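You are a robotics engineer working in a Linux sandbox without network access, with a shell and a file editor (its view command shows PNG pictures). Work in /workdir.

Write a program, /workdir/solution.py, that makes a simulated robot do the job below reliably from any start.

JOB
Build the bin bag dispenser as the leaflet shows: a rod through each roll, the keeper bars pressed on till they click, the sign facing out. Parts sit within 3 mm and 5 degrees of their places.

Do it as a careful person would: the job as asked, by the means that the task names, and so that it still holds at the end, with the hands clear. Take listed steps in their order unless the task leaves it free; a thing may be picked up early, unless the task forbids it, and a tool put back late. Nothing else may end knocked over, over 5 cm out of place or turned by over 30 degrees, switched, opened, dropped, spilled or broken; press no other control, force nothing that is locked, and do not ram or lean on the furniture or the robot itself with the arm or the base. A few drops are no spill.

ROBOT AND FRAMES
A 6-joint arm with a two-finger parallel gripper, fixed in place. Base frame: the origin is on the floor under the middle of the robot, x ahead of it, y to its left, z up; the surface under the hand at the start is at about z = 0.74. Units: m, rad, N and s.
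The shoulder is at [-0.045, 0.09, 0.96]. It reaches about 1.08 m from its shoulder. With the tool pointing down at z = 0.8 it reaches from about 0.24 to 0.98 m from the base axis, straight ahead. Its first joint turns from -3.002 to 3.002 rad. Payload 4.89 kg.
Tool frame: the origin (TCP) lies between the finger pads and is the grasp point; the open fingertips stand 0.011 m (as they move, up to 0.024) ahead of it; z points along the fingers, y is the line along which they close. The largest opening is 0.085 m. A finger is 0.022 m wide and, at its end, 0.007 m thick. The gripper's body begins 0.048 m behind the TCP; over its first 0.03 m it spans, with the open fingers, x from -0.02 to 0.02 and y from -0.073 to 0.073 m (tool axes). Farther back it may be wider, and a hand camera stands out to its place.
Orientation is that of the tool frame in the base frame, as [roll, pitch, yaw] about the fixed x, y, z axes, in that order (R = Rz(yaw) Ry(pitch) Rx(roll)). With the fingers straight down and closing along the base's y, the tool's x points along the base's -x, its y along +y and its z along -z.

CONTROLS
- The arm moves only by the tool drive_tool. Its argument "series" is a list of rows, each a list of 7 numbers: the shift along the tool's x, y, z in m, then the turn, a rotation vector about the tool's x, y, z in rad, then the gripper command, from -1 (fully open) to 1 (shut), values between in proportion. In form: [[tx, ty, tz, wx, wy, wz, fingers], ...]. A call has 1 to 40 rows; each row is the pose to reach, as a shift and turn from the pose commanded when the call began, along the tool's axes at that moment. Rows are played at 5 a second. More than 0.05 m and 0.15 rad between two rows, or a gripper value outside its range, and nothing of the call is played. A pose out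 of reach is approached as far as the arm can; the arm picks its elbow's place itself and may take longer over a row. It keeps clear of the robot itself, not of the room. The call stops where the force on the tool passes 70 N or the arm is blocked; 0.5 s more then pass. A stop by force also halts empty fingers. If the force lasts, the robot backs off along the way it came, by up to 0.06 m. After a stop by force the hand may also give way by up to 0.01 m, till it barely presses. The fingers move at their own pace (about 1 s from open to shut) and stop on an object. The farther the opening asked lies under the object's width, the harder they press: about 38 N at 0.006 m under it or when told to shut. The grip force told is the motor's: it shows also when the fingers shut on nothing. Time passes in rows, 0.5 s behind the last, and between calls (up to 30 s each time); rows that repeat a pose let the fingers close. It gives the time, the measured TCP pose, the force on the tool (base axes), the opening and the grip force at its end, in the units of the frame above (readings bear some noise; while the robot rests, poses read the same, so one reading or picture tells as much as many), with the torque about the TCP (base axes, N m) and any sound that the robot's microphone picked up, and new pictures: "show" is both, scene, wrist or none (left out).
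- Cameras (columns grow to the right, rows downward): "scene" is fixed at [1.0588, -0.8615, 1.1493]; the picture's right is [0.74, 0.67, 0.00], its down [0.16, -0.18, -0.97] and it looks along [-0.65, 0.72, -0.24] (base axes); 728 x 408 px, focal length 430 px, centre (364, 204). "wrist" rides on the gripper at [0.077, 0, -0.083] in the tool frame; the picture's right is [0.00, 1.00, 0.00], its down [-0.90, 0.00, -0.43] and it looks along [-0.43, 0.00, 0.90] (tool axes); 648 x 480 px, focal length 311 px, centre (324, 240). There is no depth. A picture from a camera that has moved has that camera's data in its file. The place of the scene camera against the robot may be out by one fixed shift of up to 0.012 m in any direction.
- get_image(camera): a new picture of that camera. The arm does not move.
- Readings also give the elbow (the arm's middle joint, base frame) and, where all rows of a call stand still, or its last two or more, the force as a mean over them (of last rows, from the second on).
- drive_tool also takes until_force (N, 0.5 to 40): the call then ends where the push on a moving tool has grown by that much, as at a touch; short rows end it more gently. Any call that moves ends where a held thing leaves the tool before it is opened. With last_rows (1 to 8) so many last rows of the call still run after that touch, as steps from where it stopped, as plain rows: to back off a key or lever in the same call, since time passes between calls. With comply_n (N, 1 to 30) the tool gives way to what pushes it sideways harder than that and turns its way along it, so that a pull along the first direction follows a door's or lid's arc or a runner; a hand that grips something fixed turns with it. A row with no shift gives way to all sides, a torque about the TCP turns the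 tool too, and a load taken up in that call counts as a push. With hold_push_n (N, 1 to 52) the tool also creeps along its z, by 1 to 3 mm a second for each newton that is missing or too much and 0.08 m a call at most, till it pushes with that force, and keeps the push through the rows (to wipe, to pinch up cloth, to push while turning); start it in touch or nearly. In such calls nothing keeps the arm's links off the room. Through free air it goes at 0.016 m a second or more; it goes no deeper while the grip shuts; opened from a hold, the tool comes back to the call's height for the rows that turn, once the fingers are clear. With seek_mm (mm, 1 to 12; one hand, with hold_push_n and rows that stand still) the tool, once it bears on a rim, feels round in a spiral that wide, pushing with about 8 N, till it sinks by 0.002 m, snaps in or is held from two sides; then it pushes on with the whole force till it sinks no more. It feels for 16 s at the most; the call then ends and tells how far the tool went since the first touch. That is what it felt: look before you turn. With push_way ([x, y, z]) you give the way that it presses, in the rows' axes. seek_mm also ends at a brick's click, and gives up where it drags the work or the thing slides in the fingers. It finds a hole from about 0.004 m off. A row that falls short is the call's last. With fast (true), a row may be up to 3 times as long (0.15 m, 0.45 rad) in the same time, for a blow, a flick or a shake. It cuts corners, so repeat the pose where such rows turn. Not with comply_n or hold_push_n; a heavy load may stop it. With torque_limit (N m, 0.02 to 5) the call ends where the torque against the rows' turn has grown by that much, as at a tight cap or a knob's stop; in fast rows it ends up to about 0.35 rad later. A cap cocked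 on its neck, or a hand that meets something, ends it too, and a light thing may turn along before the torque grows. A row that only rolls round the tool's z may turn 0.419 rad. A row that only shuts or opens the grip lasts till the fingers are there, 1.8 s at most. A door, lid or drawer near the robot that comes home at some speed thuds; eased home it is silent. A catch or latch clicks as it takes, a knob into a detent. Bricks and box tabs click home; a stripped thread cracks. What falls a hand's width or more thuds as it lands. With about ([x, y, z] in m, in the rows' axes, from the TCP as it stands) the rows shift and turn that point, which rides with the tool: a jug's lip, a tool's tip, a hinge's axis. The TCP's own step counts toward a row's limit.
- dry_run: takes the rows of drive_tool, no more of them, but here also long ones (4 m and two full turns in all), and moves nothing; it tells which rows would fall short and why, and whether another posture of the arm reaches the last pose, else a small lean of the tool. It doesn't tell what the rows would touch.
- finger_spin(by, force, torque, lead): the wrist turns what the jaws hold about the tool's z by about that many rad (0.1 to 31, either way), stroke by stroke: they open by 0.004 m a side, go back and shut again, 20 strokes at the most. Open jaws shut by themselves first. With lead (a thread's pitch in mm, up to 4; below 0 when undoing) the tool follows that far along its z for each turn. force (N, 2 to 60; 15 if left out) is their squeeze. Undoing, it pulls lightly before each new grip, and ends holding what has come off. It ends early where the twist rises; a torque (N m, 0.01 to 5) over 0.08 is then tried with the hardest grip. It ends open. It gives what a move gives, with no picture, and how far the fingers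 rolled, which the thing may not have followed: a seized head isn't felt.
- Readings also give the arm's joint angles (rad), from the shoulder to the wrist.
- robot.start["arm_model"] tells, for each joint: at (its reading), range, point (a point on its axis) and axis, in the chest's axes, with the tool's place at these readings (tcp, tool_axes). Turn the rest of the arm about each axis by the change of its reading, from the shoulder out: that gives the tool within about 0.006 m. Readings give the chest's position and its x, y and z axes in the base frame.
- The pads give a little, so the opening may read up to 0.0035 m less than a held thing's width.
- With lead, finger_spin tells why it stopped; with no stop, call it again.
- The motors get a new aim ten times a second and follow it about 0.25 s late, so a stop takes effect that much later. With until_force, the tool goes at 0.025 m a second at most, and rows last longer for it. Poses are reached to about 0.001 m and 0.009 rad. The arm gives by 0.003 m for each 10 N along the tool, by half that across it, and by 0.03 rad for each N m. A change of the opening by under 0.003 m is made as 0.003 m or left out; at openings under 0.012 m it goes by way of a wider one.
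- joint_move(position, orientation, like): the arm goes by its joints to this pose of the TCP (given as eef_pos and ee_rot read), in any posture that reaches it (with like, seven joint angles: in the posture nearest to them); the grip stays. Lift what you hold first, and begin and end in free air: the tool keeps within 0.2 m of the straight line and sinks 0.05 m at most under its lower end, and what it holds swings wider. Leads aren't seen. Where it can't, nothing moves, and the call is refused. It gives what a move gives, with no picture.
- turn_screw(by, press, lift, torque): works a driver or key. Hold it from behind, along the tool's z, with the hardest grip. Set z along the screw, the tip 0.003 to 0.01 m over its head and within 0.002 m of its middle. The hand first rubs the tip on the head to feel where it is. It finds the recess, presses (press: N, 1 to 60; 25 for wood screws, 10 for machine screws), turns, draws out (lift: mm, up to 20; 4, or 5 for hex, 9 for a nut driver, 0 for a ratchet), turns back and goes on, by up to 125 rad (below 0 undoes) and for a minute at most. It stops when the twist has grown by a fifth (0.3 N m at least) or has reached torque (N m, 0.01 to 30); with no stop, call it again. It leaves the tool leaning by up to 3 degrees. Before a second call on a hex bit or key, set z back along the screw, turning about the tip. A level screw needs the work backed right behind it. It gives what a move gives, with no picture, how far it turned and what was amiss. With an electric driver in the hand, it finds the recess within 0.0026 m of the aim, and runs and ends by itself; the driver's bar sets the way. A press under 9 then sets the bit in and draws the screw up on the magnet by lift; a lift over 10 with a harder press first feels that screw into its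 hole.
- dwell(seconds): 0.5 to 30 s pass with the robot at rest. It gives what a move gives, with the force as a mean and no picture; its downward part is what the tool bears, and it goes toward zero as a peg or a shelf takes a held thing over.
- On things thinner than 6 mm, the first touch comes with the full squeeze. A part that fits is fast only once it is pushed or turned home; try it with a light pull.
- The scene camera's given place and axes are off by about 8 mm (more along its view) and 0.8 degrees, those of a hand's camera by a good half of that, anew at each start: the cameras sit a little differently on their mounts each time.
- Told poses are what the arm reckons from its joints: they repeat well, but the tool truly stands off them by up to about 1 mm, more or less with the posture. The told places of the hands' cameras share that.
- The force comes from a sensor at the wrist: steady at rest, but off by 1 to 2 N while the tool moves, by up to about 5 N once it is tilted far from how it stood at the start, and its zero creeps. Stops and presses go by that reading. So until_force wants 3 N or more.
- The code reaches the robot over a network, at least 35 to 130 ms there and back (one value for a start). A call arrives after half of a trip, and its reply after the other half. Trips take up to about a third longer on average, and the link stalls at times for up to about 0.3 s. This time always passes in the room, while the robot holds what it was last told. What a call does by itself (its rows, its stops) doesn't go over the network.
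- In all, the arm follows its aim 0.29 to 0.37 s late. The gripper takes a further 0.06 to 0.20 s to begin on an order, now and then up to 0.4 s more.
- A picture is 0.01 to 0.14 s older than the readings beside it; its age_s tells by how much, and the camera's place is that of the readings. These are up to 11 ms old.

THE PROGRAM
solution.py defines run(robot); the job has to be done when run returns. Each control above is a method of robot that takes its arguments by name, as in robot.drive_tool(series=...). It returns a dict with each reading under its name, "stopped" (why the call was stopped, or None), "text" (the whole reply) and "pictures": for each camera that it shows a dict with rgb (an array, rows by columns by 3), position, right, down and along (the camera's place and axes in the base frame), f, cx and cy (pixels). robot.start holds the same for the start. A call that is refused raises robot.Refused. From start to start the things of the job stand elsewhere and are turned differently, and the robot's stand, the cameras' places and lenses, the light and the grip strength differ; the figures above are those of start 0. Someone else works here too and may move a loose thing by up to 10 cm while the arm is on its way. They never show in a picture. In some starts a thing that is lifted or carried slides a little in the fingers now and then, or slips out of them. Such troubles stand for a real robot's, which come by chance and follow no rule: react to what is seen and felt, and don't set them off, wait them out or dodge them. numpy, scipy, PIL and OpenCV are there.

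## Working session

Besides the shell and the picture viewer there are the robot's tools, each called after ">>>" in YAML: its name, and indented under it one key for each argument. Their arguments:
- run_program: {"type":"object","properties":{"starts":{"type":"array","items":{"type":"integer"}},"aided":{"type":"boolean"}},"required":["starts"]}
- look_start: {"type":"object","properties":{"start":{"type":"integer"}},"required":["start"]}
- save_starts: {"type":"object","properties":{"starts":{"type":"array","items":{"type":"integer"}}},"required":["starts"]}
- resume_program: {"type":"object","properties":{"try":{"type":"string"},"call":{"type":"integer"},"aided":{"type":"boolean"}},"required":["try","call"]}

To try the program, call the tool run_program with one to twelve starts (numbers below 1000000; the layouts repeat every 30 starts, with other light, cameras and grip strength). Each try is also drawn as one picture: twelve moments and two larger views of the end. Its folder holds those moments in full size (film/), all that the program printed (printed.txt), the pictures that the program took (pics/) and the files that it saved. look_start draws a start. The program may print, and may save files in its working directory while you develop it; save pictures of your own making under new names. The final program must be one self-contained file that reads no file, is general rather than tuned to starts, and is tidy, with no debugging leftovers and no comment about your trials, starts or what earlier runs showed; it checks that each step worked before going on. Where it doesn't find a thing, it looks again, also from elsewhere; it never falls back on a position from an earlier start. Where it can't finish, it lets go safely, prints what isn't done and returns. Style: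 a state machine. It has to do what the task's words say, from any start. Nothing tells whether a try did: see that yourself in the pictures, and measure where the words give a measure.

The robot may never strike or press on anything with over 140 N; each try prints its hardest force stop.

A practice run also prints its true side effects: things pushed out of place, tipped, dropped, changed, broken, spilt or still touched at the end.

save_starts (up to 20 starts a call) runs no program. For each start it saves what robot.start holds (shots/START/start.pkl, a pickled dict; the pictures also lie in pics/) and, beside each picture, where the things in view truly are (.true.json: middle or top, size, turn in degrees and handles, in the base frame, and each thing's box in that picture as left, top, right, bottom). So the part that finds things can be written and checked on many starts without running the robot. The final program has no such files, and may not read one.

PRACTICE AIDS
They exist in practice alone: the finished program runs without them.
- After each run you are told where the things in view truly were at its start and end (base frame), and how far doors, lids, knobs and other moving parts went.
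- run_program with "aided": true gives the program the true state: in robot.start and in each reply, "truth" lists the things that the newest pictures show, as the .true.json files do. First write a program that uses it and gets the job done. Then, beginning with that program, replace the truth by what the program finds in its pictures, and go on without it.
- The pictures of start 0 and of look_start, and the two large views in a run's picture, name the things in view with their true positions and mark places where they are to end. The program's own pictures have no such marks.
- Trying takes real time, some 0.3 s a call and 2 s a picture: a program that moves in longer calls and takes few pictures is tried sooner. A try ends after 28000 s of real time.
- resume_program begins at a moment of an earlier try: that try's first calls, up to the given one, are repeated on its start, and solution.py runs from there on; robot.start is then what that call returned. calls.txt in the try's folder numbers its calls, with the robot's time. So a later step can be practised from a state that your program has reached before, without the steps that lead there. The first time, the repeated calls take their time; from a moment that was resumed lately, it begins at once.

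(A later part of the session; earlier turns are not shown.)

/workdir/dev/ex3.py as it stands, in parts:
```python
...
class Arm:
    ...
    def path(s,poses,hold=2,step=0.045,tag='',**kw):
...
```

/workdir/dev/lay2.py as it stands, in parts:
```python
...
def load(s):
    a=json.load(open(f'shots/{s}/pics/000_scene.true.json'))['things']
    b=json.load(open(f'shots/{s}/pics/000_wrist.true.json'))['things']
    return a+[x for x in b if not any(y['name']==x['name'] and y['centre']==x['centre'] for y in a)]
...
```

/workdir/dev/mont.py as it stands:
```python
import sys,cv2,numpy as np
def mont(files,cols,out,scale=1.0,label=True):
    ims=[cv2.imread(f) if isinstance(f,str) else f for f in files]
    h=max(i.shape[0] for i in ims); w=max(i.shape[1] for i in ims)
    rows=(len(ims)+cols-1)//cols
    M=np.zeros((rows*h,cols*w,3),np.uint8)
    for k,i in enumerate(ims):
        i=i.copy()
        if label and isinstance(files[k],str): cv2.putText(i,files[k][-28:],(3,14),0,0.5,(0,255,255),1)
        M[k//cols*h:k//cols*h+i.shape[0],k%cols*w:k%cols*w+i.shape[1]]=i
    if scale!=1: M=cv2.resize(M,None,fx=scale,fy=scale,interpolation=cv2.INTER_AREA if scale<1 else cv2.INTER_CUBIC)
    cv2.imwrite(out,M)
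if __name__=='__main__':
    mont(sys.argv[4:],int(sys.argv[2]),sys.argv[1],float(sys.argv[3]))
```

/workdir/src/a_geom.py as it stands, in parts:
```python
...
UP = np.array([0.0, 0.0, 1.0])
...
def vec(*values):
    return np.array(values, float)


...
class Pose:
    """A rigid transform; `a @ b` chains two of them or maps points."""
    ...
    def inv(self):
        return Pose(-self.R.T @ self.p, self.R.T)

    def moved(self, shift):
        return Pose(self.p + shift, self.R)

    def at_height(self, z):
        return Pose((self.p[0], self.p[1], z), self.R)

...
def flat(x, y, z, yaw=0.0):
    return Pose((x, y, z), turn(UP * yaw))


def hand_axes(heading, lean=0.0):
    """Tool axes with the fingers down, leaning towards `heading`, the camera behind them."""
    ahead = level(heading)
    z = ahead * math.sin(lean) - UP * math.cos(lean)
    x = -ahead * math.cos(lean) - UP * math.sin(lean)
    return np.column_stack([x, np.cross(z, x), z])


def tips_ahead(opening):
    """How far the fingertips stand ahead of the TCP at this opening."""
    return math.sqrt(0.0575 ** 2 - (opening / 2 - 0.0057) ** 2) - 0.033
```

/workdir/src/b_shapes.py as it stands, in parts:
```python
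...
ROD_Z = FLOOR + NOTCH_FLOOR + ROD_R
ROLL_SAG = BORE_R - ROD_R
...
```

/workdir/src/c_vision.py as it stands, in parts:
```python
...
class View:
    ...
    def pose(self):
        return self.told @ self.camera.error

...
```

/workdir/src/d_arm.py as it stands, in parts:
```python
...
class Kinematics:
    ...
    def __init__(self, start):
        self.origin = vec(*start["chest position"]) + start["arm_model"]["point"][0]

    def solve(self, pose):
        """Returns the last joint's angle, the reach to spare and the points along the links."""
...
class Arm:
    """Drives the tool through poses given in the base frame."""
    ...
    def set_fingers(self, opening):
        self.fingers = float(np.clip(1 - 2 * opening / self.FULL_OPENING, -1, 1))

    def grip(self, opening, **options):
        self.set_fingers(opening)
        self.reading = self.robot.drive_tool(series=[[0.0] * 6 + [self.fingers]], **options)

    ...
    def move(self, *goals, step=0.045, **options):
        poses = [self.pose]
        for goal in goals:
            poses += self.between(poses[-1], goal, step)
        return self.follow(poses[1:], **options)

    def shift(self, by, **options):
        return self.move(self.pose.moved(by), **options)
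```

View /workdir/v/b.png

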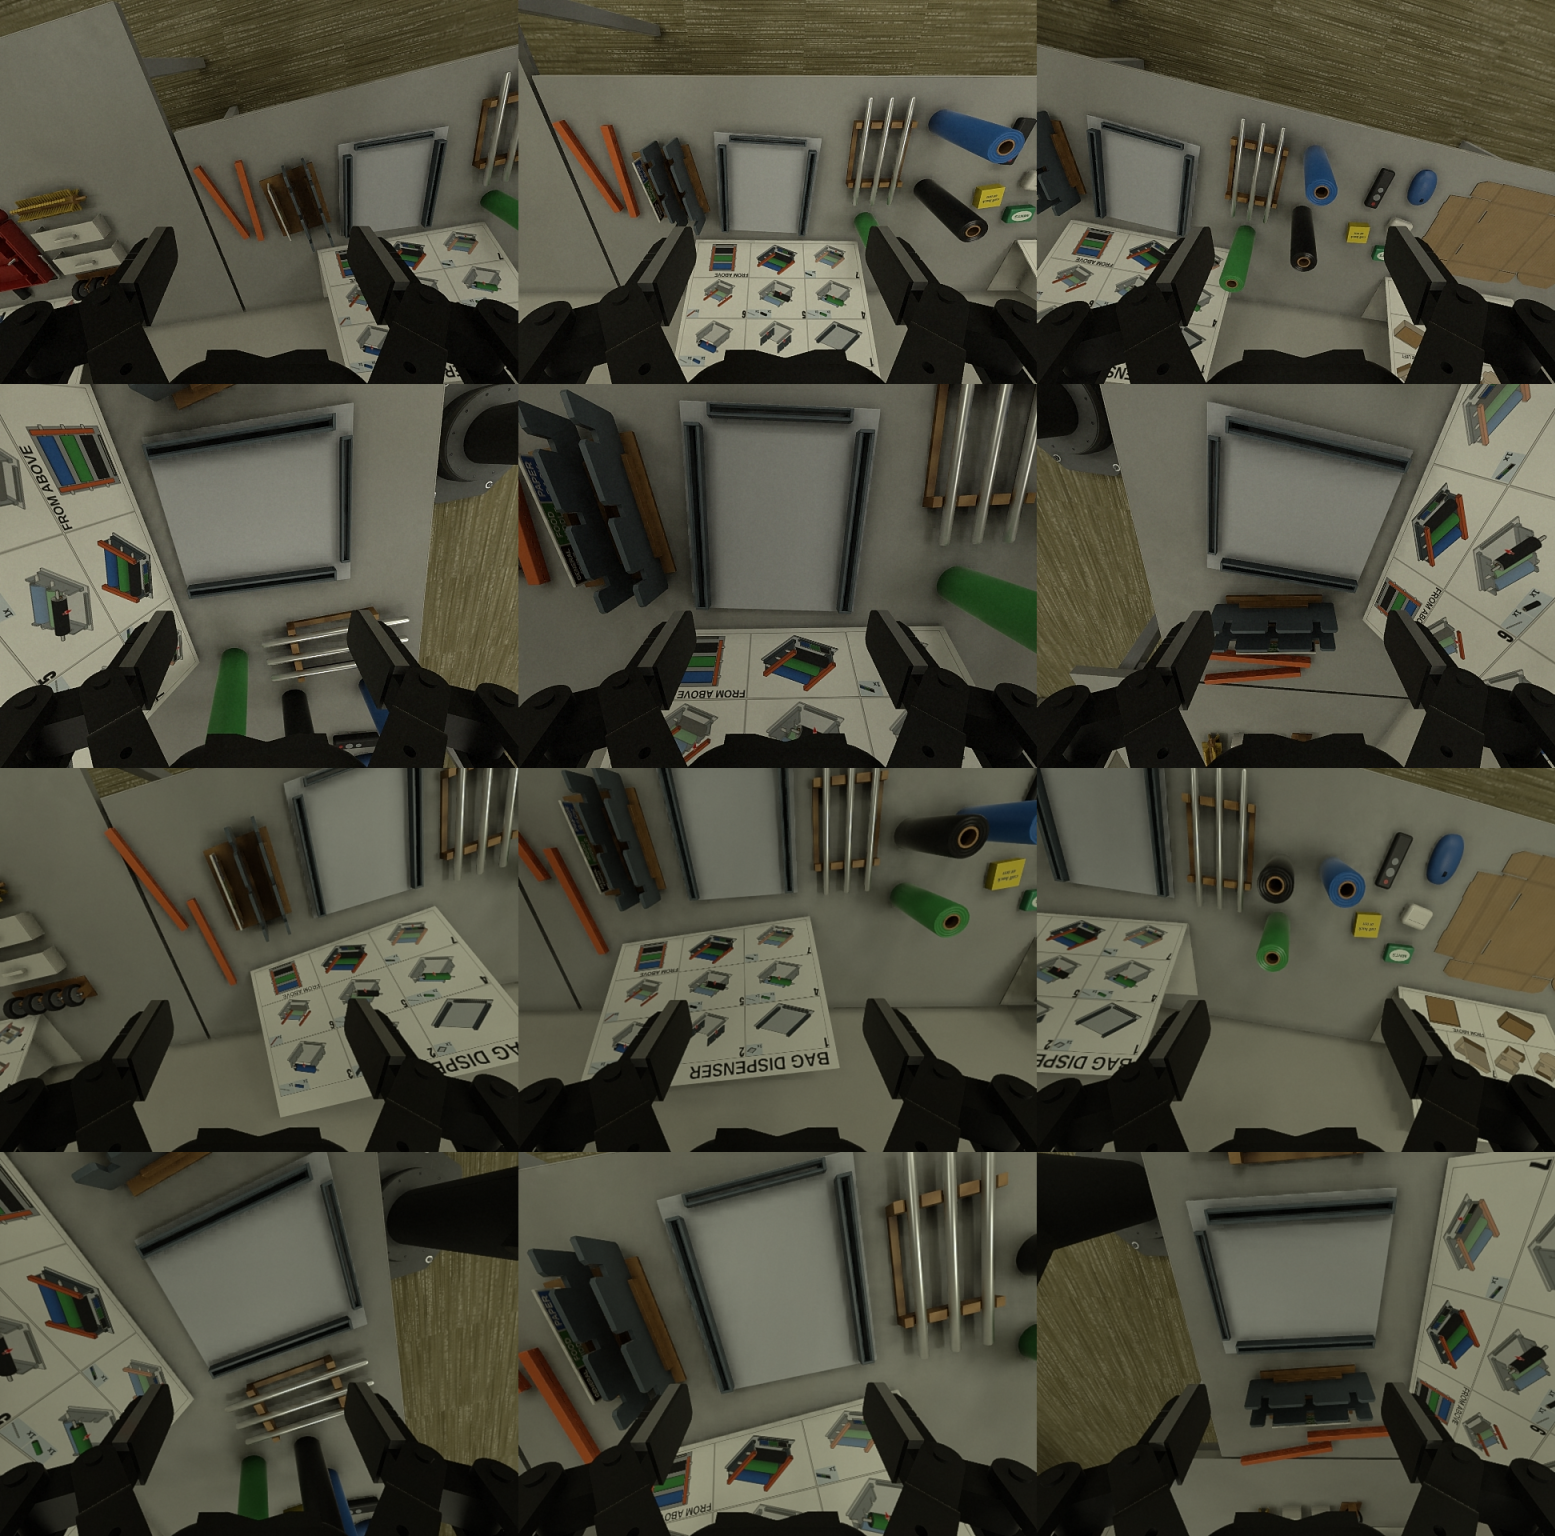

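View /workdir/v/a.png

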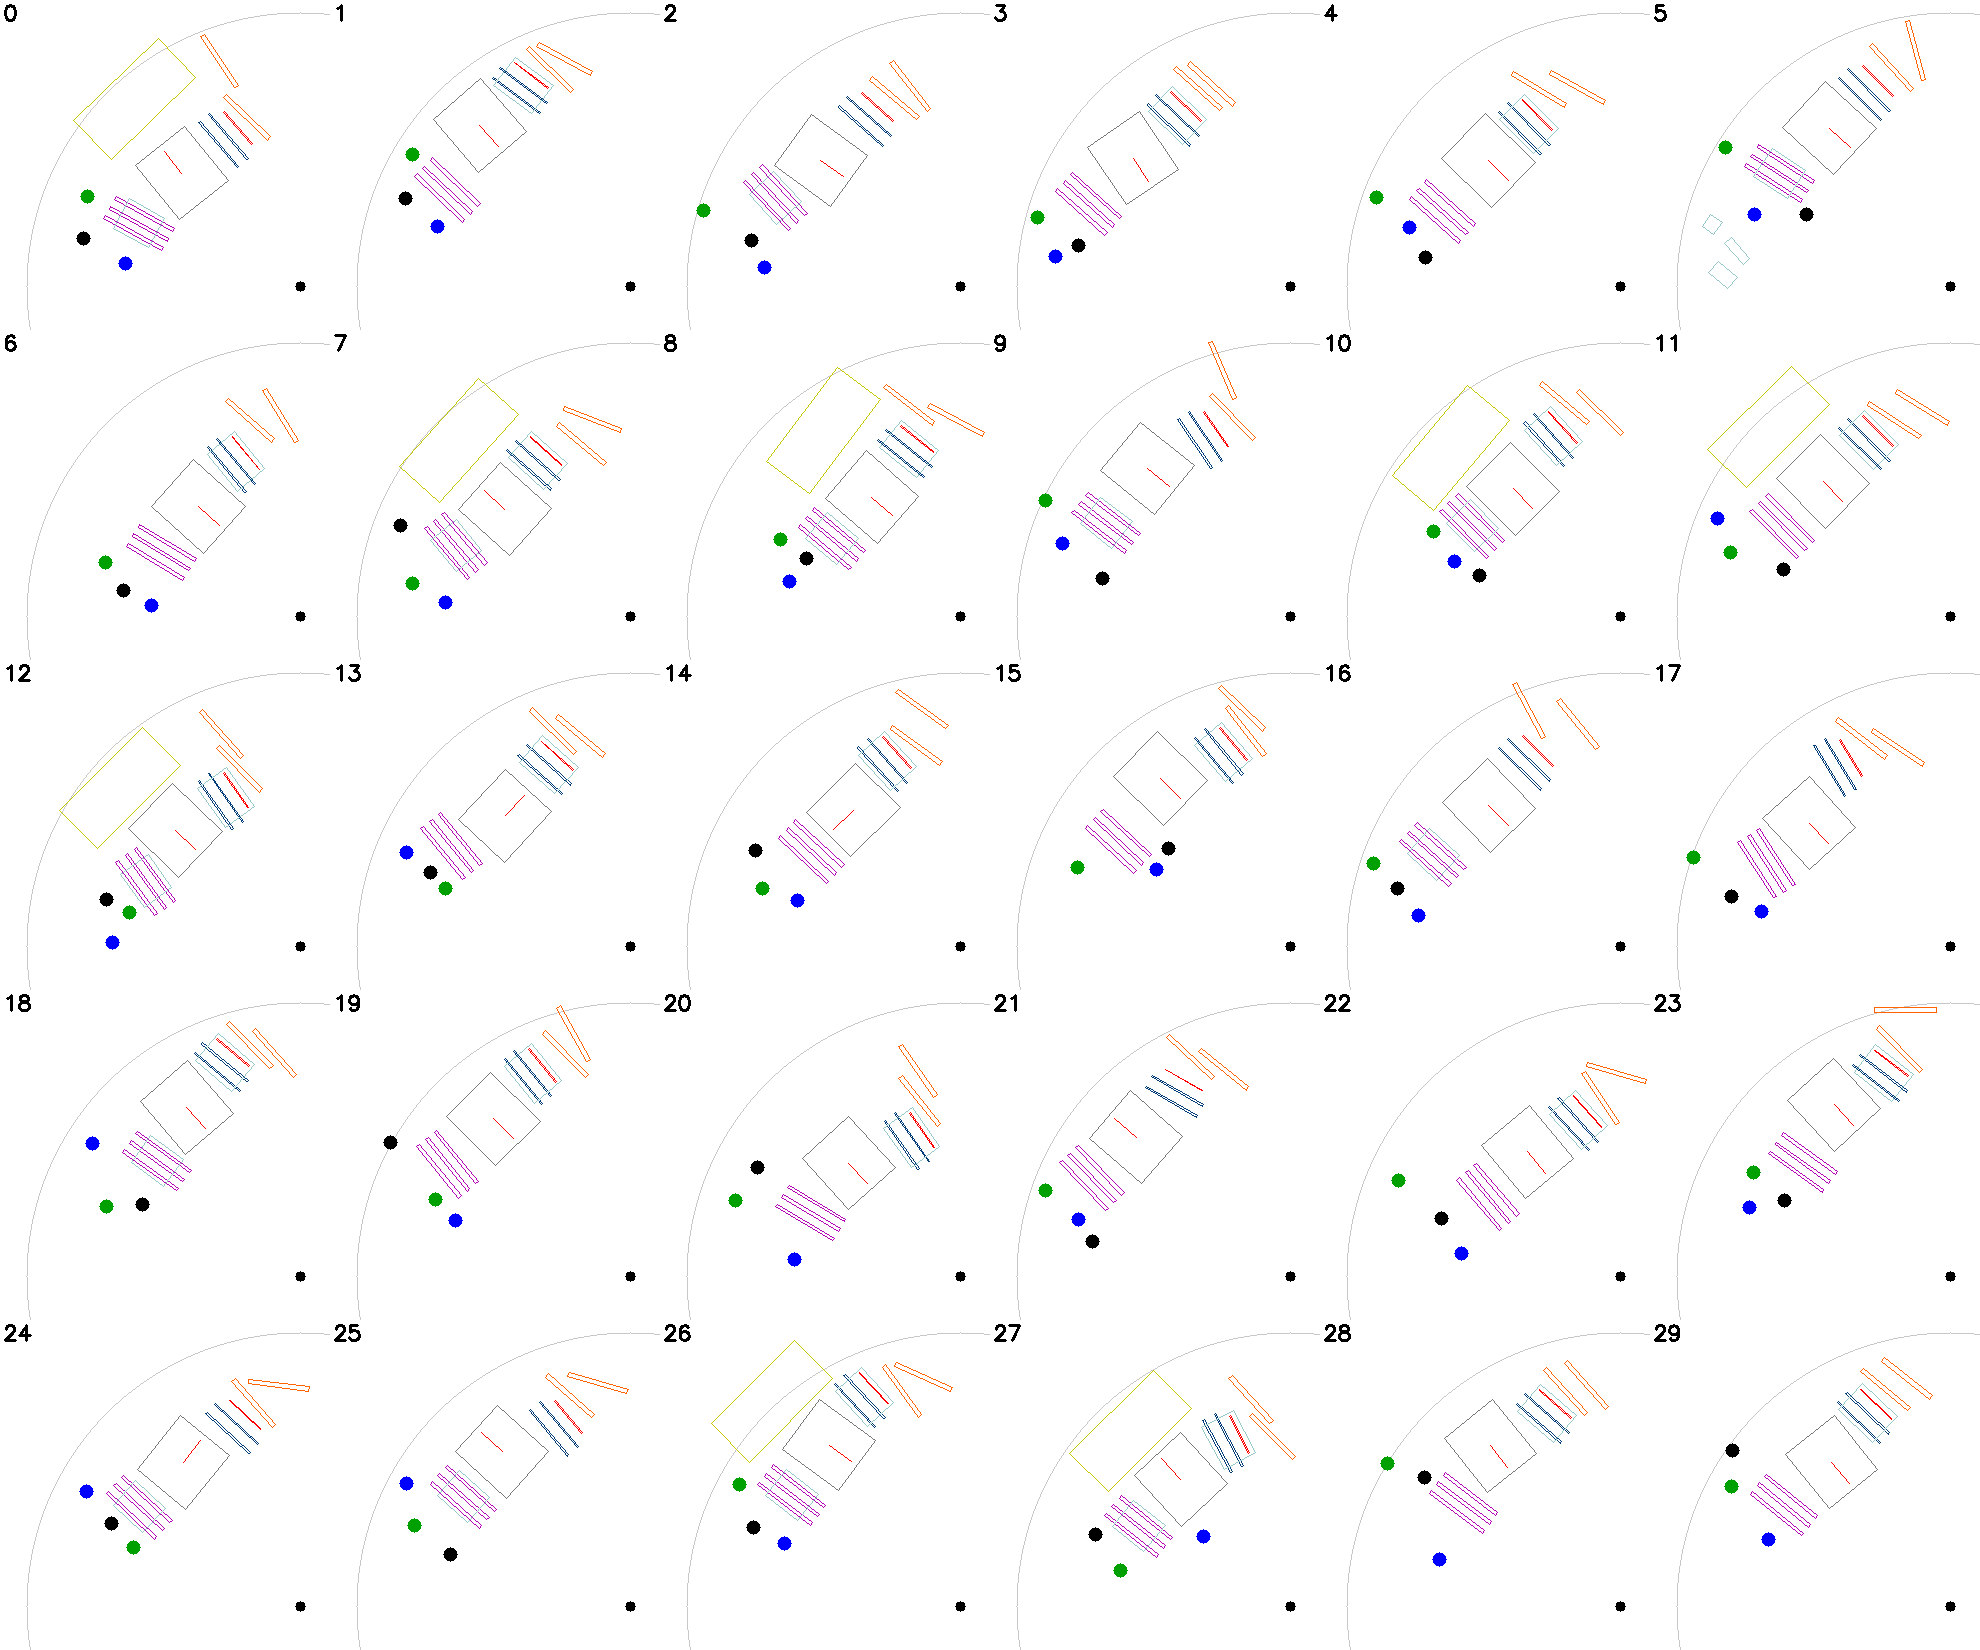

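```bash
cd /workdir; python - <<'E'
import pickle
log=pickle.load(open('runs/005_start0/log.pkl','rb'))
l=log[-1]
print([k for k in l]); print(l['text'][:1500])
for t in l['truth']: print(t)
E
cat runs/005_start0/calls.txt | head -40; cat runs/006_start17/calls.txt; cat runs/006_start17/printed.txt
```

```text
['stopped', 'text', 't', 'eef_pos', 'ee_rot', 'ft_force', 'mean force', 'wrist_torque', 'opening', 'gripper_force', 'joint angles', 'elbow', "joints allow a turn about the tool's z of", 'chest position', 'chest axes', 'truth', 'pictures', 'tag']
t: 60.5
eef_pos: [0.4793, 0.2376, 0.9005]
ee_rot: [-3.14, 0.702, -2.429]
ft_force: [0.1, 0.1, -0.6]
mean force: [-0.2, 0.13, -0.45]
wrist_torque: [-0.01, 0.04, -0.05]
opening: 0.0669
gripper_force: 0.0
joint angles: [0.005, 0.105, 0.0, 2.58, 3.257, 1.14, -0.578]
elbow: [0.1041, 0.007, 1.383]
joints allow a turn about the tool's z of: [3.491, -2.443]
chest position: [0.0, -0.0001, 0.9601]
chest axes: [[1.0, 0.0, 0.0], [0.0, 1.0, 0.0], [0.0, 0.0, 1.0]]
{'name': 'dispenser base', 'centre': [0.403, 0.422, 0.752], 'size': [0.224, 0.248, 0.024], 'yaw': 129.0, 'tilt': 0, 'foot_top_z': [0.74, 0.764]}
{'name': 'side plate', 'centre': [0.335, 0.49, 0.781], 'size': [0.006, 0.21, 0.066], 'yaw': -51.0, 'tilt': 0, 'foot_top_z': [0.748, 0.814]}
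{'name': 'side plate', 'centre': [0.454, 0.341, 0.781], 'size': [0.006, 0.21, 0.066], 'yaw': -51.0, 'tilt': 0, 'foot_top_z': [0.748, 0.814]}
{'name': 'rod', 'centre': [0.188, 0.595, 0.76], 'size': [0.012, 0.012, 0.236], 'yaw': -29.0, 'tilt': 90, 'foot_top_z': [0.753, 0.767]}
{'name': 'black bag roll', 'centre': [0.171, 0.773, 0.822], 'size': [0.052, 0.052, 0.164], 'yaw': -11.0, 'tilt': 0, 'foot_top_z': [0.74, 0.904]}
{'name': 'rod', 'centre': [0.222, 0.575, 0.76], 'size': [0.012, 0.012, 0.236], 'yaw': -29.0, 'tilt': 90, 'foot_top_z': [0.753, 0.767]}
{'name': 'green bag roll', 'centre': [0.318, 0.759, 0.822], 'size': [0.052, 0.052, 0.164], 'yaw': 0.0, 'tilt': 0, 'foot_top_z': [0.74, 0.904]}
{'name': 'blue bag roll', 'centre': [0.079, 0.623, 0.822], 'size': [0.052, 0.052, 0.164], 'yaw': 114.0, 'tilt': 0, 'foot_top_z': [0.74, 0.904]}
{'name': 'colour sign', 'centre': [0.561, 0.219, 0.764], 'size': [0.15, 0.004, 0.036], 'yaw': -138.0, 'tilt': 0, 'foot_top_z': [0.746, 0.782]}
{'name': 'keeper bar', 'centre': [0.603, 0.188, 0.748], 'size': [0.016, 0.219, 0.017], 'yaw': -44.0, 'tilt': 0, 'foot_top_z': [0.74, 0.757]}
{'name': 'keeper bar', 'centre': [0.804, 0.287, 0.748], 'size': [0.016, 0.219, 0.017], 'yaw': -56.0, 'tilt': 0, 'foot_top_z': [0.74, 0.757]}
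{'name': 'plate rack', 'centre': [0.53, 0.252, 0.75], 'size': [0.126, 0.17, 0.02], 'yaw': -48.0, 'tilt': 0, 'foot_top_z': [0.74, 0.76]}
{'name': 'dispenser leaflet', 'centre': [0.668, 0.59, 0.873], 'size': [0.42, 0.193, 0.265], 'yaw': -46.0, 'tilt': 0, 'foot_top_z': [0.74, 1.005]}
1 3.7 s drive_tool
2 5.0 s drive_tool
3 6.5 s drive_tool
4 8.2 s drive_tool
5 10.8 s drive_tool
6 12.1 s drive_tool
7 14.0 s drive_tool
8 15.3 s drive_tool
9 17.0 s drive_tool
10 20.3 s drive_tool
11 21.6 s drive_tool
12 23.1 s drive_tool
13 24.8 s drive_tool
14 26.9 s drive_tool
15 28.1 s drive_tool
16 30.3 s drive_tool
17 32.0 s drive_tool
18 33.7 s drive_tool
19 37.8 s drive_tool
20 40.1 s drive_tool
21 41.0 s drive_tool
22 42.9 s drive_tool
23 45.0 s drive_tool
24 47.5 s drive_tool
25 54.0 s drive_tool
26 56.9 s drive_tool
27 58.8 s drive_tool
28 60.5 s drive_tool
1 1.6 s drive_tool
2 3.1 s drive_tool
3 5.9 s drive_tool
4 8.4 s drive_tool
5 11.4 s drive_tool
6 14.8 s drive_tool
7 18.1 s drive_tool
(1.536238187419653, np.float64(0.27758722401592245), array([[ 0.05972933, -0.01395209,  1.38467394],
       [ 0.12219789,  0.35215267,  1.24965919],
       [-0.06169598,  0.35840112,  1.24965919],
       [-0.05762091,  0.47833188,  1.24958811],
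       [-0.05830006,  0.45829601,  1.16959997]])) [1.536, -0.033, 0.0, 1.957, 1.923, 1.571, 1.536] [0.0531, -0.0139, 1.3849] [ 0.07720028 -0.00050362 -0.08329972]
survey (1.0403463225623464, np.float64(0.22218441377232445)) [1.168, -0.283, 0.0, 1.782, 1.506, 1.574, 1.04] None
survey (-0.16793186704534804, np.float64(0.18432918571594126)) [0.616, 0.091, 0.0, 1.417, 1.559, 1.562, -0.168] None
survey (0.10876934541610987, np.float64(0.16628793065459813)) [1.127, 0.157, 0.0, 1.347, 1.552, 1.581, 0.108] None
calib (-1.5430291553548, np.float64(0.21924554053394874)) [0.712, 0.342, 0.0, 1.543, 1.885, 1.569, -1.543] None
calib (-0.12278159482578052, np.float64(0.158018502309622)) [0.728, 0.531, 0.0, 1.316, 1.702, 1.593, -0.122] None
calib (1.3773850015508893, np.float64(0.21693545638946676)) [0.831, 0.333, 0.0, 1.538, 1.894, 1.719, 1.377] None
```

```bash
cd /workdir; python - <<'E'
import pickle
log=pickle.load(open('runs/006_start17/log.pkl','rb'))
print(log[0]['text'][:1200])
s=pickle.load(open('shots/17/start.pkl','rb')); print(s['eef_pos'],s['ee_rot'])
E
```

```text
t: 3.1
eef_pos: [0.0844, 0.3959, 1.1546]
ee_rot: [3.138, 0.007, -3.014]
ft_force: [-0.9, 0.4, -0.2]
wrist_torque: [-0.07, -0.14, 0.01]
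opening: 0.0853
gripper_force: 0.0
joint angles: [1.168, -0.283, 0.0, 1.782, 1.506, 1.574, 1.04]
elbow: [0.0071, -0.107, 1.368]
out of reach, approached as far as the arm can: row 4 (row 4: the arm would meet the robot's body; short by 0.016 m and 0.017 rad)
joints allow a turn about the tool's z of: [1.92, -4.014]
chest position: [0.0002, -0.0001, 0.9599]
chest axes: [[1.0, -0.0001, 0.0], [0.0001, 1.0, 0.0], [0.0, 0.0, 1.0]]
[-0.0583, 0.4582, 1.0076] [-3.141, 0.0, -3.141]
```

```bash
cd /workdir; python - <<'E'
import pickle,sys,cv2
sys.path.insert(0,'dev')
from mont import mont
ims=[cv2.imread(f'shots/{s}/pics/000_scene.png') for s in (17,0,5,8)]
mont(ims,2,'v/b.png',1.3)
s=pickle.load(open('shots/17/start.pkl','rb')); print(s['arm_model'])
E
```

```text
{'at': [1.53676, -0.03316, 0.0, 1.95617, 1.92335, 1.57097, 1.53659], 'range': [[-2.96706, 2.96706], [-1.65806, 1.95477], [0.0, 0.0], [0.03491, 2.86234], [-1.15192, 4.76475], [-2.96706, 2.96706], [-3.05433, 3.05433]], 'point': [[0.06, 0.0, 0.0], [-0.0779, 0.0047, 0.0], [-0.0779, 0.0047, 0.0], [0.0525, -0.0139, 0.4248], [0.0651, 0.3539, 0.2896], [-0.0619, 0.3582, 0.2896], [-0.0584, 0.4582, 0.1896]], 'axis': [[0.0, 0.0, 1.0], [-0.9994, 0.0341, 0.0], [0.0, 0.0, 0.0], [-0.9994, 0.0341, 0.0], [0.9994, -0.0341, 0.0], [-0.0341, -0.9994, -0.0005], [0.0002, 0.0004, -1.0]], 'slides': [False, False, False, False, False, False, False], 'tcp': [-0.0584, 0.4582, 0.0476], 'tool_axes': [[-1.0, -0.0001, -0.0002], [-0.0001, 1.0, 0.0004], [0.0002, 0.0004, -1.0]]}
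```

View /workdir/v/b.png

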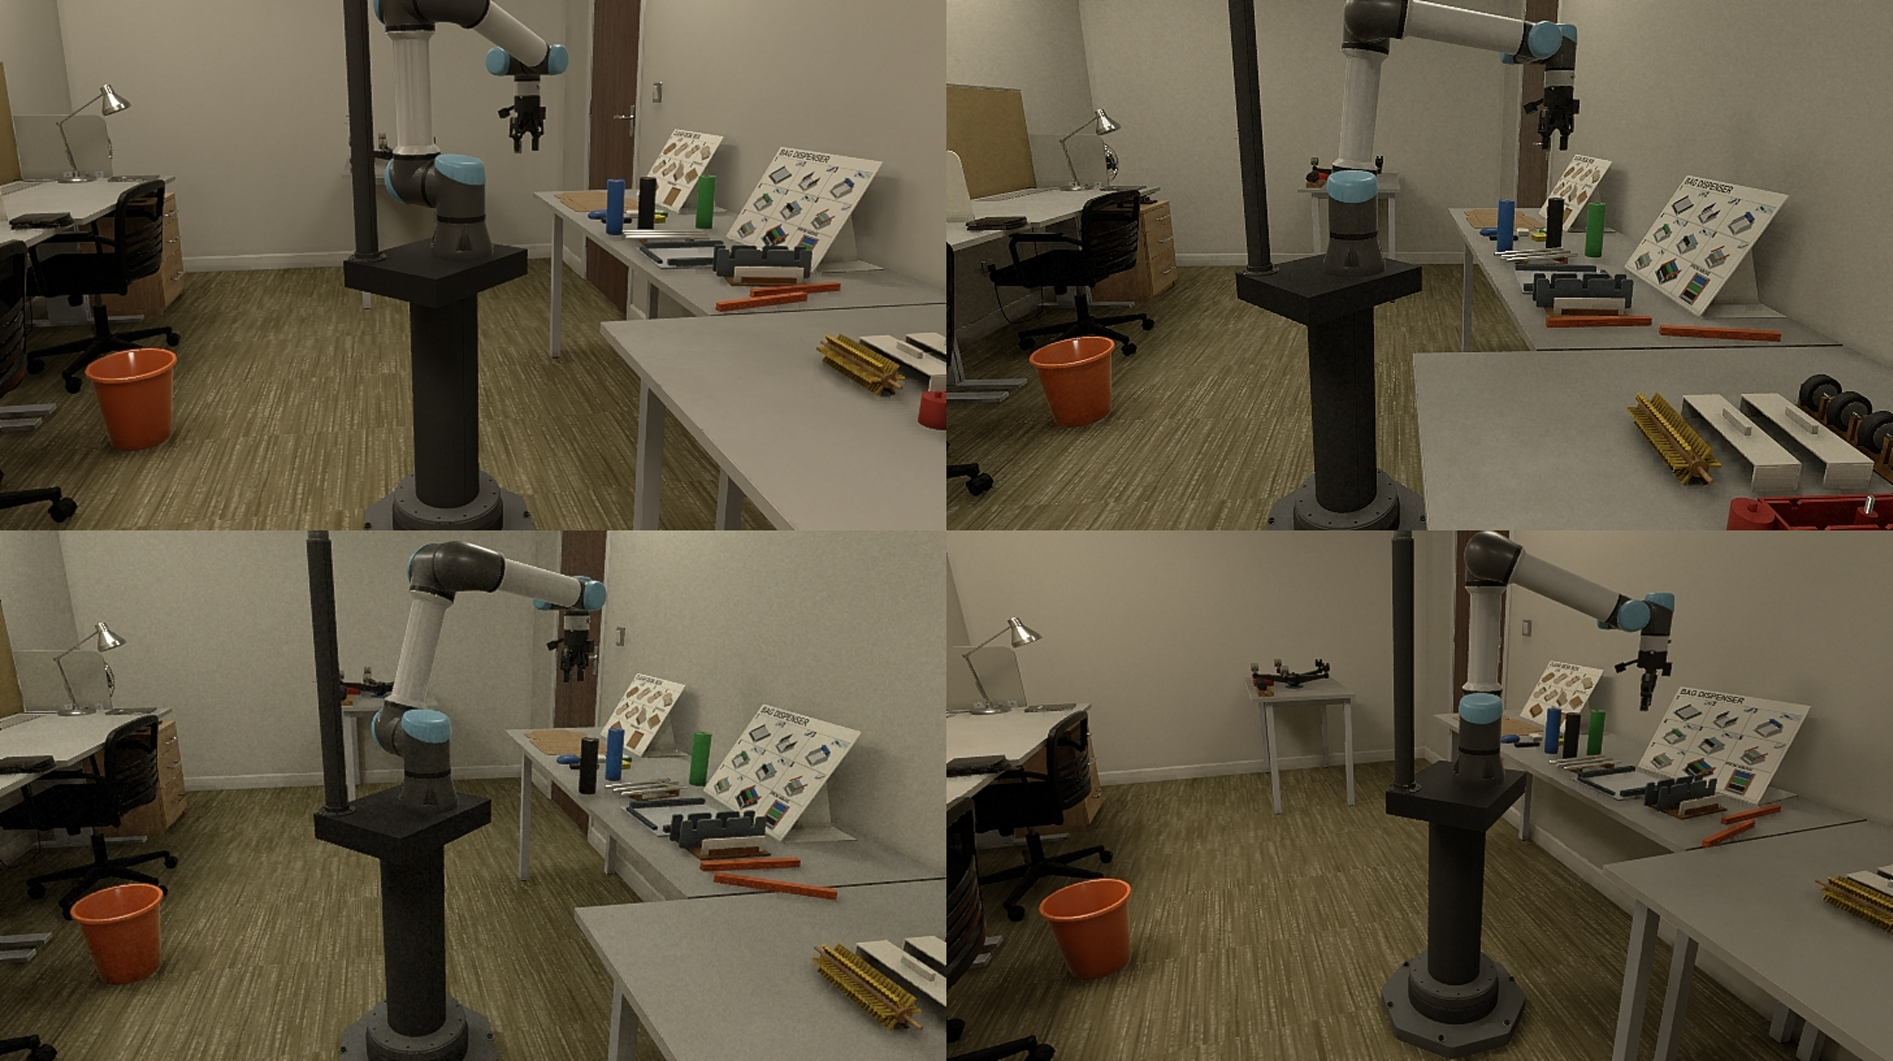

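```bash
cd /workdir; python - <<'E'
import pickle,numpy as np
A=np.zeros((3,3));b=np.zeros(3)
for s,(u,v) in {17:(367,258),0:(1260-946,268),5:(335,280),8:(1404-946,258)}.items():
    p=pickle.load(open(f'shots/{s}/start.pkl','rb'))['pictures']['scene']
    d=np.array(p['along'])+np.array(p['right'])*(u/1.3-p['cx'])/p['f']+np.array(p['down'])*(v/1.3-p['cy'])/p['f']; d/=np.linalg.norm(d)
    M=np.eye(3)-np.outer(d,d); A+=M; b+=M@p['position']
    t=(0.81-p['position'][2])/d[2]; print(s,p['position'],np.array(p['position'])+t*d)
print(np.linalg.solve(A,b))
E
```

```text
17 [ 1.108  -1.3119  1.1964] [-0.12264583 -0.1466999   0.81      ]
0 [ 1.0588 -0.8615  1.1493] [-0.15332102 -0.12088217  0.81      ]
5 [ 0.9962 -1.1102  1.2676] [-0.06011769 -0.22811616  0.81      ]
8 [ 0.5666 -1.4105  1.2781] [-0.07230762 -0.18996197  0.81      ]
[-0.07287449 -0.19283596  0.81803848]
```

```bash
cd /workdir; python - <<'E'
import re
p='src/d_arm.py'; s=open(p).read()
s=s.replace('''self.origin = vec(*start["chest position"]) + start["arm_model"]["point"][0]''','''self.origin = vec(*start["chest position"]) + (0.06, 0.0, 0.0)''')
open(p,'w').write(s)
E
cat > dev/ex5.py <<'E'
import pickle
def run(robot):
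    a=Arm(robot); K=a.kinematics; log=[]; out=open('log.txt','w'); D=rad
    a.set_fingers(0.075)
    def say(tag,*names):
        l=a.reading
        extra={k:v for k,v in l.items() if k not in('text','t','eef_pos','ee_rot','ft_force','mean force','wrist_torque','opening','gripper_force','joint angles','elbow','chest position','chest axes','pictures','truth') and v is not None and 'joints allow' not in k}
        print(tag,l['t'],l['eef_pos'],'F',l.get('mean force',l['ft_force']),'T',l['wrist_torque'],'o',l['opening'],l['gripper_force'],extra,file=out)
        if l.get('pictures'):
            log.append(dict(l,tag=tag))
            for t in l['truth']:
                if t['name'] in names: print('     ',t['name'],t['centre'],t['yaw'],t['tilt'],t['foot_top_z'],file=out)
        out.flush()
    def tcp(tip,R,w): return Pose(tip-R[:,2]*tips_ahead(w),R)
    B=flat(0.40592,0.42352,0.7405,D(128.79))@Pose((0,0.011,0))
    T={t['name']:t for t in robot.start['truth']}
    print(T.get('plate rack'),file=out)
    rack=flat(0.5324,0.2533,0.7405,D(-48.3)); cradle=rack@Pose((-0.0225,0,0.042))
    c=vec(0.0795,0.623,0.9045-0.032); al=D(50)
    h=D(60); R=hand_axes(h+math.pi,-al); g=tcp(c+R[:,2]*0.014,R,0.052)
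    if abs(K.solve(g)[0])>2.9: print('roll',K.solve(g),file=out)
    a.move(a.pose.at_height(1.05),g.at_height(1.05),g.moved(UP*0.07),show='both'); say('pre roll')
    a.move(g); a.grip(0,show='wrist'); say('roll gripped','blue bag roll')
    a.shift(UP*0.2,settle=4,show='both'); say('roll lifted','blue bag roll')
    hr=rack.yaw+math.pi/2
    R2=hand_axes(hr,D(90)-al); g2=tcp(cradle@(0,-0.05,0)+R2[:,2]*0.014,R2,0.052)
    a.move(g2.at_height(1.05),g2.moved(UP*0.012),settle=4,show='both'); say('over cradle','blue bag roll')
    a.move(g2.moved(-UP*0.008),until_force=4,settle=0,step=0.002); say('lay')
    a.grip(0.066); a.shift(UP*0.12,show='wrist'); say('laid','blue bag roll','plate rack')
    roll=[t for t in a.reading['truth'] if t['name']=='blue bag roll'][0]; rc=vec(*roll['centre'])+UP*0.0005
    # rod
    rod=flat(0.2568,0.5558,0.7605,D(-29)); lam=D(30)
    R=hand_axes(rod.yaw+math.pi/2,lam); g=tcp(rod@(0,-0.036,0)+R[:,2]*0.012,R,0.012)
    a.set_fingers(0.03)
    a.move(a.pose.at_height(0.98),g.at_height(0.98),g.moved(UP*0.04),show='wrist'); say('pre rod')
    a.move(g,until_force=6); say('at rod'); a.grip(0,show='both'); say('rod gripped','rod'); rel=a.pose.inv()@rod
    a.shift(UP*0.12,settle=4,show='both'); say('rod lifted','rod')
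    axis=Pose(rc,cradle.R)
    def at(y): return axis@Pose((0,y,-0.001))@rel.inv()
    a.move(at(-0.212).at_height(0.9),at(-0.212),settle=3,show='both'); say('before bore','rod','blue bag roll')
    a.move(at(-0.18),step=0.006,show='wrist'); say('in 20','rod','blue bag roll')
    a.move(at(-0.066),step=0.012,show='both'); say('in 134','rod','blue bag roll')
    a.grip(0.024); a.move(at(-0.132),show='wrist'); say('slid back','rod','blue bag roll')
    a.grip(0); a.move(at(-0.066),step=0.012,show='wrist'); say('in 200','rod','blue bag roll')
    a.grip(0.024); a.shift(UP*0.1,show='wrist'); say('threaded','rod','blue bag roll','plate rack')
    # carry
    R=hand_axes(hr); g=tcp(rc-UP*0.014,R,0.052); a.set_fingers(0.07)
    a.move(g.moved(UP*0.1),show='wrist'); say('over roll')
    a.move(g); a.grip(0); rel=a.pose.inv()@axis; a.shift(UP*0.1,settle=4,show='both'); say('lifted','rod','blue bag roll')
    goal=B@flat(0,0.072,ROD_Z+ROLL_SAG,-math.pi/2)@rel.inv()
    a.move(goal.moved(UP*0.1),goal.moved(UP*0.032),show='both'); say('over notch','rod','blue bag roll')
    a.move(goal.moved(-UP*0.012),until_force=4,settle=0,step=0.004,show='wrist'); say('in notch','rod','blue bag roll')
    a.grip(0.062); a.shift(UP*0.12,show='both'); say('mounted','rod','blue bag roll','side plate')
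    pickle.dump(log,open('log.pkl','wb'))
E
cat src/a_geom.py src/b_shapes.py src/c_vision.py src/d_arm.py dev/ex5.py > solution.py; cat runs/005_start0/printed.txt | grep -n "after" | cut -c1-100
```

```text
22:err [ 0.6 -0.5 -0.3] [-0.25  0.31  0.  ] after 17.0 [0.3101, 0.4679, 0.9237] [-3.141, -0.004, -2.
45:err [3.1 1.5 0.2] [-0.32  0.4   0.  ] after 33.7 [0.4294, 0.3203, 0.9217] [-3.133, 0.003, -2.466]
```

>>> resume_program:
  try: "005_start0"
  call: 18
  aided: true

```text
start 0: the program ran to its end; ended at 99 s after 29 calls; force stops 0; side effects: none; picture: runs/007_start0/film.png
truly, at the start (base frame, m): dispenser base middle [0.403, 0.422, 0.752], turned 129.0 degrees; side plate middle [0.505, 0.29, 0.779], turned -49.0 degrees; side plate middle [0.534, 0.256, 0.779], turned -49.0 degrees; rod middle [0.188, 0.595, 0.76], turned -29.0 degrees; black bag roll middle [0.171, 0.773, 0.822], turned -11.0 degrees; rod middle [0.222, 0.575, 0.76], turned -29.0 degrees; green bag roll middle [0.318, 0.759, 0.822], turned 0.0 degrees; rod middle [0.257, 0.556, 0.76], turned -29.0 degrees; blue bag roll middle [0.079, 0.623, 0.822], turned 114.0 degrees; colour sign middle [0.564, 0.222, 0.764], turned -139.0 degrees; keeper bar middle [0.603, 0.188, 0.748], turned -44.0 degrees; keeper bar middle [0.804, 0.287, 0.748], turned -56.0 degrees; rod rest middle [0.224, 0.575, 0.751], turned 61.0 degrees; dispenser leaflet middle [0.668, 0.59, 0.873], turned -46.0 degrees
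truly, at the end (base frame, m): dispenser base middle [0.403, 0.422, 0.752], turned 129.0 degrees; side plate middle [0.335, 0.49, 0.781], turned -51.0 degrees; side plate middle [0.454, 0.341, 0.781], turned -51.0 degrees; rod middle [0.187, 0.597, 0.76], turned -30.0 degrees; black bag roll middle [0.171, 0.773, 0.822], turned -11.0 degrees; rod middle [0.221, 0.577, 0.76], turned -30.0 degrees; green bag roll middle [0.318, 0.759, 0.822], turned 0.0 degrees; rod middle [0.306, 0.307, 0.754], turned -39.0 degrees; blue bag roll middle [0.341, 0.375, 0.783], turned 32.0 degrees; colour sign middle [0.564, 0.222, 0.764], turned -139.0 degrees; keeper bar middle [0.603, 0.188, 0.748], turned -44.0 degrees; keeper bar middle [0.804, 0.287, 0.748], turned -56.0 degrees; plate rack middle [0.534, 0.256, 0.75], turned -49.0 degrees; rod rest middle [0.223, 0.576, 0.751], turned 60.0 degrees; dispenser leaflet middle [0.668, 0.59, 0.873], turned -46.0 degrees
```

```bash
cd /workdir; cat runs/007_start0/log.txt | cut -c1-230; cat > dev/pics.py <<'E'
import pickle,sys,cv2
sys.path.insert(0,'dev')
from mont import mont
log=pickle.load(open(sys.argv[1]+'/log.pkl','rb'))
ims=[]
for i in map(int,sys.argv[3:]) if len(sys.argv)>3 else range(len(log)):
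    l=log[i]
    if sys.argv[2] in l['pictures']:
        im=l['pictures'][sys.argv[2]]['rgb'][:,:,::-1].copy(); cv2.putText(im,f"{i} {l['tag']}",(4,20),0,0.7,(0,255,255),2); ims.append(im)
mont(ims,4 if len(ims)>9 else 3,'v/b.png',0.7 if len(ims)>9 else 0.9)
E
python dev/pics.py runs/007_start0 wrist
```

```text
{'name': 'plate rack', 'centre': [0.534, 0.256, 0.75], 'size': [0.126, 0.17, 0.02], 'yaw': -49.0, 'tilt': 0, 'foot_top_z': [0.74, 0.76]}
pre roll 41.3 [0.0759, 0.6174, 0.9469] F [1.1, -0.8, -0.2] T [0.02, 0.18, 0.14] o 0.0749 0.0 {}
roll gripped 44.7 [0.0769, 0.6179, 0.8768] F [0.48, 0.13, 0.38] T [-0.06, 0.14, 0.04] o 0.0515 37.4 {}
      blue bag roll [0.079, 0.623, 0.822] 114.0 0 [0.74, 0.904]
roll lifted 47.2 [0.0766, 0.6184, 1.0764] F [-0.38, 0.01, -1.92] T [-0.04, 0.02, -0.09] o 0.0515 36.8 {}
      blue bag roll [0.079, 0.624, 1.022] 114.0 0 [0.94, 1.104]
over cradle 55.1 [0.4766, 0.2333, 0.7996] F [0.12, 0.28, -0.56] T [-0.18, 0.2, -0.04] o 0.0515 37.2 {}
      blue bag roll [0.517, 0.27, 0.793] -48.0 90 [0.757, 0.83]
lay 57.4 [0.4764, 0.2337, 0.7887] F [-0.7, 0.2, 0.7] T [-0.07, 0.11, -0.06] o 0.0515 37.0 {'stopped': "stopped in row 8: the force on the tool changed by as much as was asked; the commanded pose now lies on the row's line, as far 
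laid 60.2 [0.4768, 0.2337, 0.9089] F [-0.1, 0.5, -0.7] T [-0.05, 0.02, -0.09] o 0.0659 0.1 {}
      blue bag roll [0.517, 0.27, 0.782] -49.0 90 [0.745, 0.818]
      plate rack [0.535, 0.256, 0.75] -49.0 0 [0.74, 0.76]
pre rod 64.1 [0.2366, 0.5197, 0.8127] F [1.3, 0.0, -0.1] T [-0.02, 0.21, 0.08] o 0.0301 0.1 {}
at rod 66.8 [0.2371, 0.5189, 0.772] F [-0.1, 0.4, 1.6] T [-0.19, 0.08, -0.03] o 0.0301 0.6 {'stopped': "stopped in row 2: the force on the tool changed by as much as was asked; the commanded pose now lies on the row's line, as far
rod gripped 68.4 [0.2368, 0.5186, 0.7727] F [0.03, 0.04, 2.16] T [-0.06, -0.02, -0.06] o 0.0115 37.4 {}
      rod [0.187, 0.597, 0.76] -30.0 90 [0.752, 0.767]
      rod [0.221, 0.577, 0.76] -30.0 90 [0.752, 0.767]
      rod [0.257, 0.557, 0.76] -29.0 90 [0.752, 0.767]
rod lifted 70.5 [0.2371, 0.5187, 0.8919] F [-0.57, 0.27, -0.97] T [-0.09, -0.03, -0.07] o 0.0115 37.3 {}
      rod [0.187, 0.597, 0.76] -30.0 90 [0.752, 0.767]
      rod [0.221, 0.577, 0.76] -30.0 90 [0.752, 0.767]
      rod [0.257, 0.557, 0.879] -29.0 90 [0.871, 0.886]
before bore 72.4 [0.2875, 0.2818, 0.896] F [0.2, 0.4, -0.2] T [-0.14, 0.13, -0.03] o 0.0115 37.2 {'out of reach, approached as far as the arm can': "row 6 (row 6: the arm would meet the robot's body; short by 0.015 m and 0.017 rad
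      rod [0.187, 0.597, 0.76] -30.0 90 [0.752, 0.767]
      rod [0.221, 0.577, 0.76] -30.0 90 [0.752, 0.767]
      rod [0.315, 0.315, 0.883] -40.0 90 [0.875, 0.89]
      blue bag roll [0.517, 0.27, 0.782] -49.0 90 [0.745, 0.818]
in 20 73.3 [0.2876, 0.2818, 0.8961] F [0.0, 0.3, 0.2] T [-0.15, 0.11, -0.04] o 0.0115 37.6 {'out of reach, approached as far as the arm can': "row 1 (row 1: the arm would meet the robot's body; short by 0.006 m and 0.0 rad)"}
      rod [0.187, 0.597, 0.76] -30.0 90 [0.752, 0.767]
      rod [0.221, 0.577, 0.76] -30.0 90 [0.752, 0.767]
      rod [0.315, 0.315, 0.883] -40.0 90 [0.876, 0.891]
      blue bag roll [0.517, 0.27, 0.782] -49.0 90 [0.745, 0.818]
in 134 74.2 [0.2876, 0.2818, 0.8962] F [0.0, 0.4, -0.4] T [-0.13, 0.08, -0.04] o 0.0115 38.1 {'out of reach, approached as far as the arm can': "row 1 (row 1: the arm would meet the robot's body; short by 0.012 m and 0.0 rad)"}
      rod [0.187, 0.597, 0.76] -30.0 90 [0.752, 0.767]
      rod [0.221, 0.577, 0.76] -30.0 90 [0.752, 0.767]
      rod [0.315, 0.315, 0.883] -40.0 90 [0.876, 0.891]
      blue bag roll [0.517, 0.27, 0.782] -49.0 90 [0.745, 0.818]
slid back 76.5 [0.2876, 0.2818, 0.8961] F [0.2, 0.5, 0.5] T [-0.11, 0.11, -0.04] o 0.0237 0.1 {'out of reach, approached as far as the arm can': "row 1 (row 1: the arm would meet the robot's body; short by 0.038 m and 0.035 rad)"}
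      rod [0.187, 0.597, 0.76] -30.0 90 [0.752, 0.767]
      rod [0.221, 0.577, 0.76] -30.0 90 [0.752, 0.767]
      rod [0.306, 0.307, 0.75] -14.0 82 [0.727, 0.774]
      blue bag roll [0.517, 0.27, 0.782] -49.0 90 [0.745, 0.818]
in 200 78.8 [0.2876, 0.2818, 0.8961] F [0.2, 0.5, 0.5] T [-0.12, 0.1, -0.03] o 0.0 30.3 {'out of reach, approached as far as the arm can': "row 1 (row 1: the arm would meet the robot's body; short by 0.012 m and 0.0 rad)"}
      rod [0.187, 0.597, 0.76] -30.0 90 [0.752, 0.767]
      rod [0.221, 0.577, 0.76] -30.0 90 [0.752, 0.767]
      rod [0.306, 0.307, 0.75] -14.0 82 [0.727, 0.774]
      blue bag roll [0.517, 0.27, 0.782] -49.0 90 [0.745, 0.818]
threaded 81.6 [0.2877, 0.2818, 0.9965] F [-0.3, 0.2, 0.0] T [-0.04, 0.02, -0.05] o 0.024 0.0 {}
      rod [0.187, 0.597, 0.76] -30.0 90 [0.752, 0.767]
      rod [0.221, 0.577, 0.76] -30.0 90 [0.752, 0.767]
      rod [0.306, 0.307, 0.75] -14.0 82 [0.727, 0.774]
      blue bag roll [0.517, 0.27, 0.782] -49.0 90 [0.745, 0.818]
      plate rack [0.535, 0.256, 0.75] -49.0 0 [0.74, 0.76]
over roll 83.7 [0.517, 0.2703, 0.8891] F [-0.6, 0.6, 0.8] T [-0.1, -0.08, 0.02] o 0.0704 0.1 {}
lifted 89.4 [0.5174, 0.2705, 0.8895] F [-1.18, 0.29, -1.46] T [-0.02, -0.16, 0.0] o 0.0512 36.8 {}
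      rod [0.187, 0.597, 0.76] -30.0 90 [0.752, 0.767]
      rod [0.221, 0.577, 0.76] -30.0 90 [0.752, 0.767]
      rod [0.306, 0.307, 0.75] -14.0 82 [0.727, 0.774]
      blue bag roll [0.517, 0.27, 0.881] -49.0 90 [0.845, 0.918]
over notch 92.9 [0.3403, 0.3716, 0.8397] F [-0.1, 1.8, -0.3] T [-0.25, 0.0, 0.01] o 0.0512 36.6 {}
      rod [0.187, 0.597, 0.76] -30.0 90 [0.752, 0.767]
      rod [0.221, 0.577, 0.76] -30.0 90 [0.752, 0.767]
      rod [0.306, 0.307, 0.75] -14.0 82 [0.727, 0.774]
      blue bag roll [0.34, 0.371, 0.832] 38.0 90 [0.795, 0.869]
in notch 96.0 [0.3416, 0.3725, 0.7949] F [-0.1, 1.2, -0.2] T [-0.15, -0.03, 0.04] o 0.0512 36.2 {}
      rod [0.187, 0.597, 0.76] -30.0 90 [0.752, 0.767]
      rod [0.221, 0.577, 0.76] -30.0 90 [0.752, 0.767]
      rod [0.306, 0.307, 0.753] -30.0 87 [0.74, 0.765]
      blue bag roll [0.342, 0.372, 0.787] 38.0 90 [0.75, 0.824]
mounted 98.8 [0.3417, 0.3719, 0.9149] F [-0.9, 0.9, 0.5] T [-0.12, -0.12, 0.01] o 0.0624 0.2 {}
      side plate [0.335, 0.49, 0.781] -51.0 0 [0.748, 0.814]
      side plate [0.454, 0.341, 0.781] -51.0 0 [0.748, 0.814]
      rod [0.187, 0.597, 0.76] -30.0 90 [0.752, 0.767]
      rod [0.221, 0.577, 0.76] -30.0 90 [0.752, 0.767]
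      rod [0.306, 0.307, 0.754] -39.0 90 [0.746, 0.761]
      blue bag roll [0.341, 0.375, 0.783] 32.0 83 [0.737, 0.83]
```

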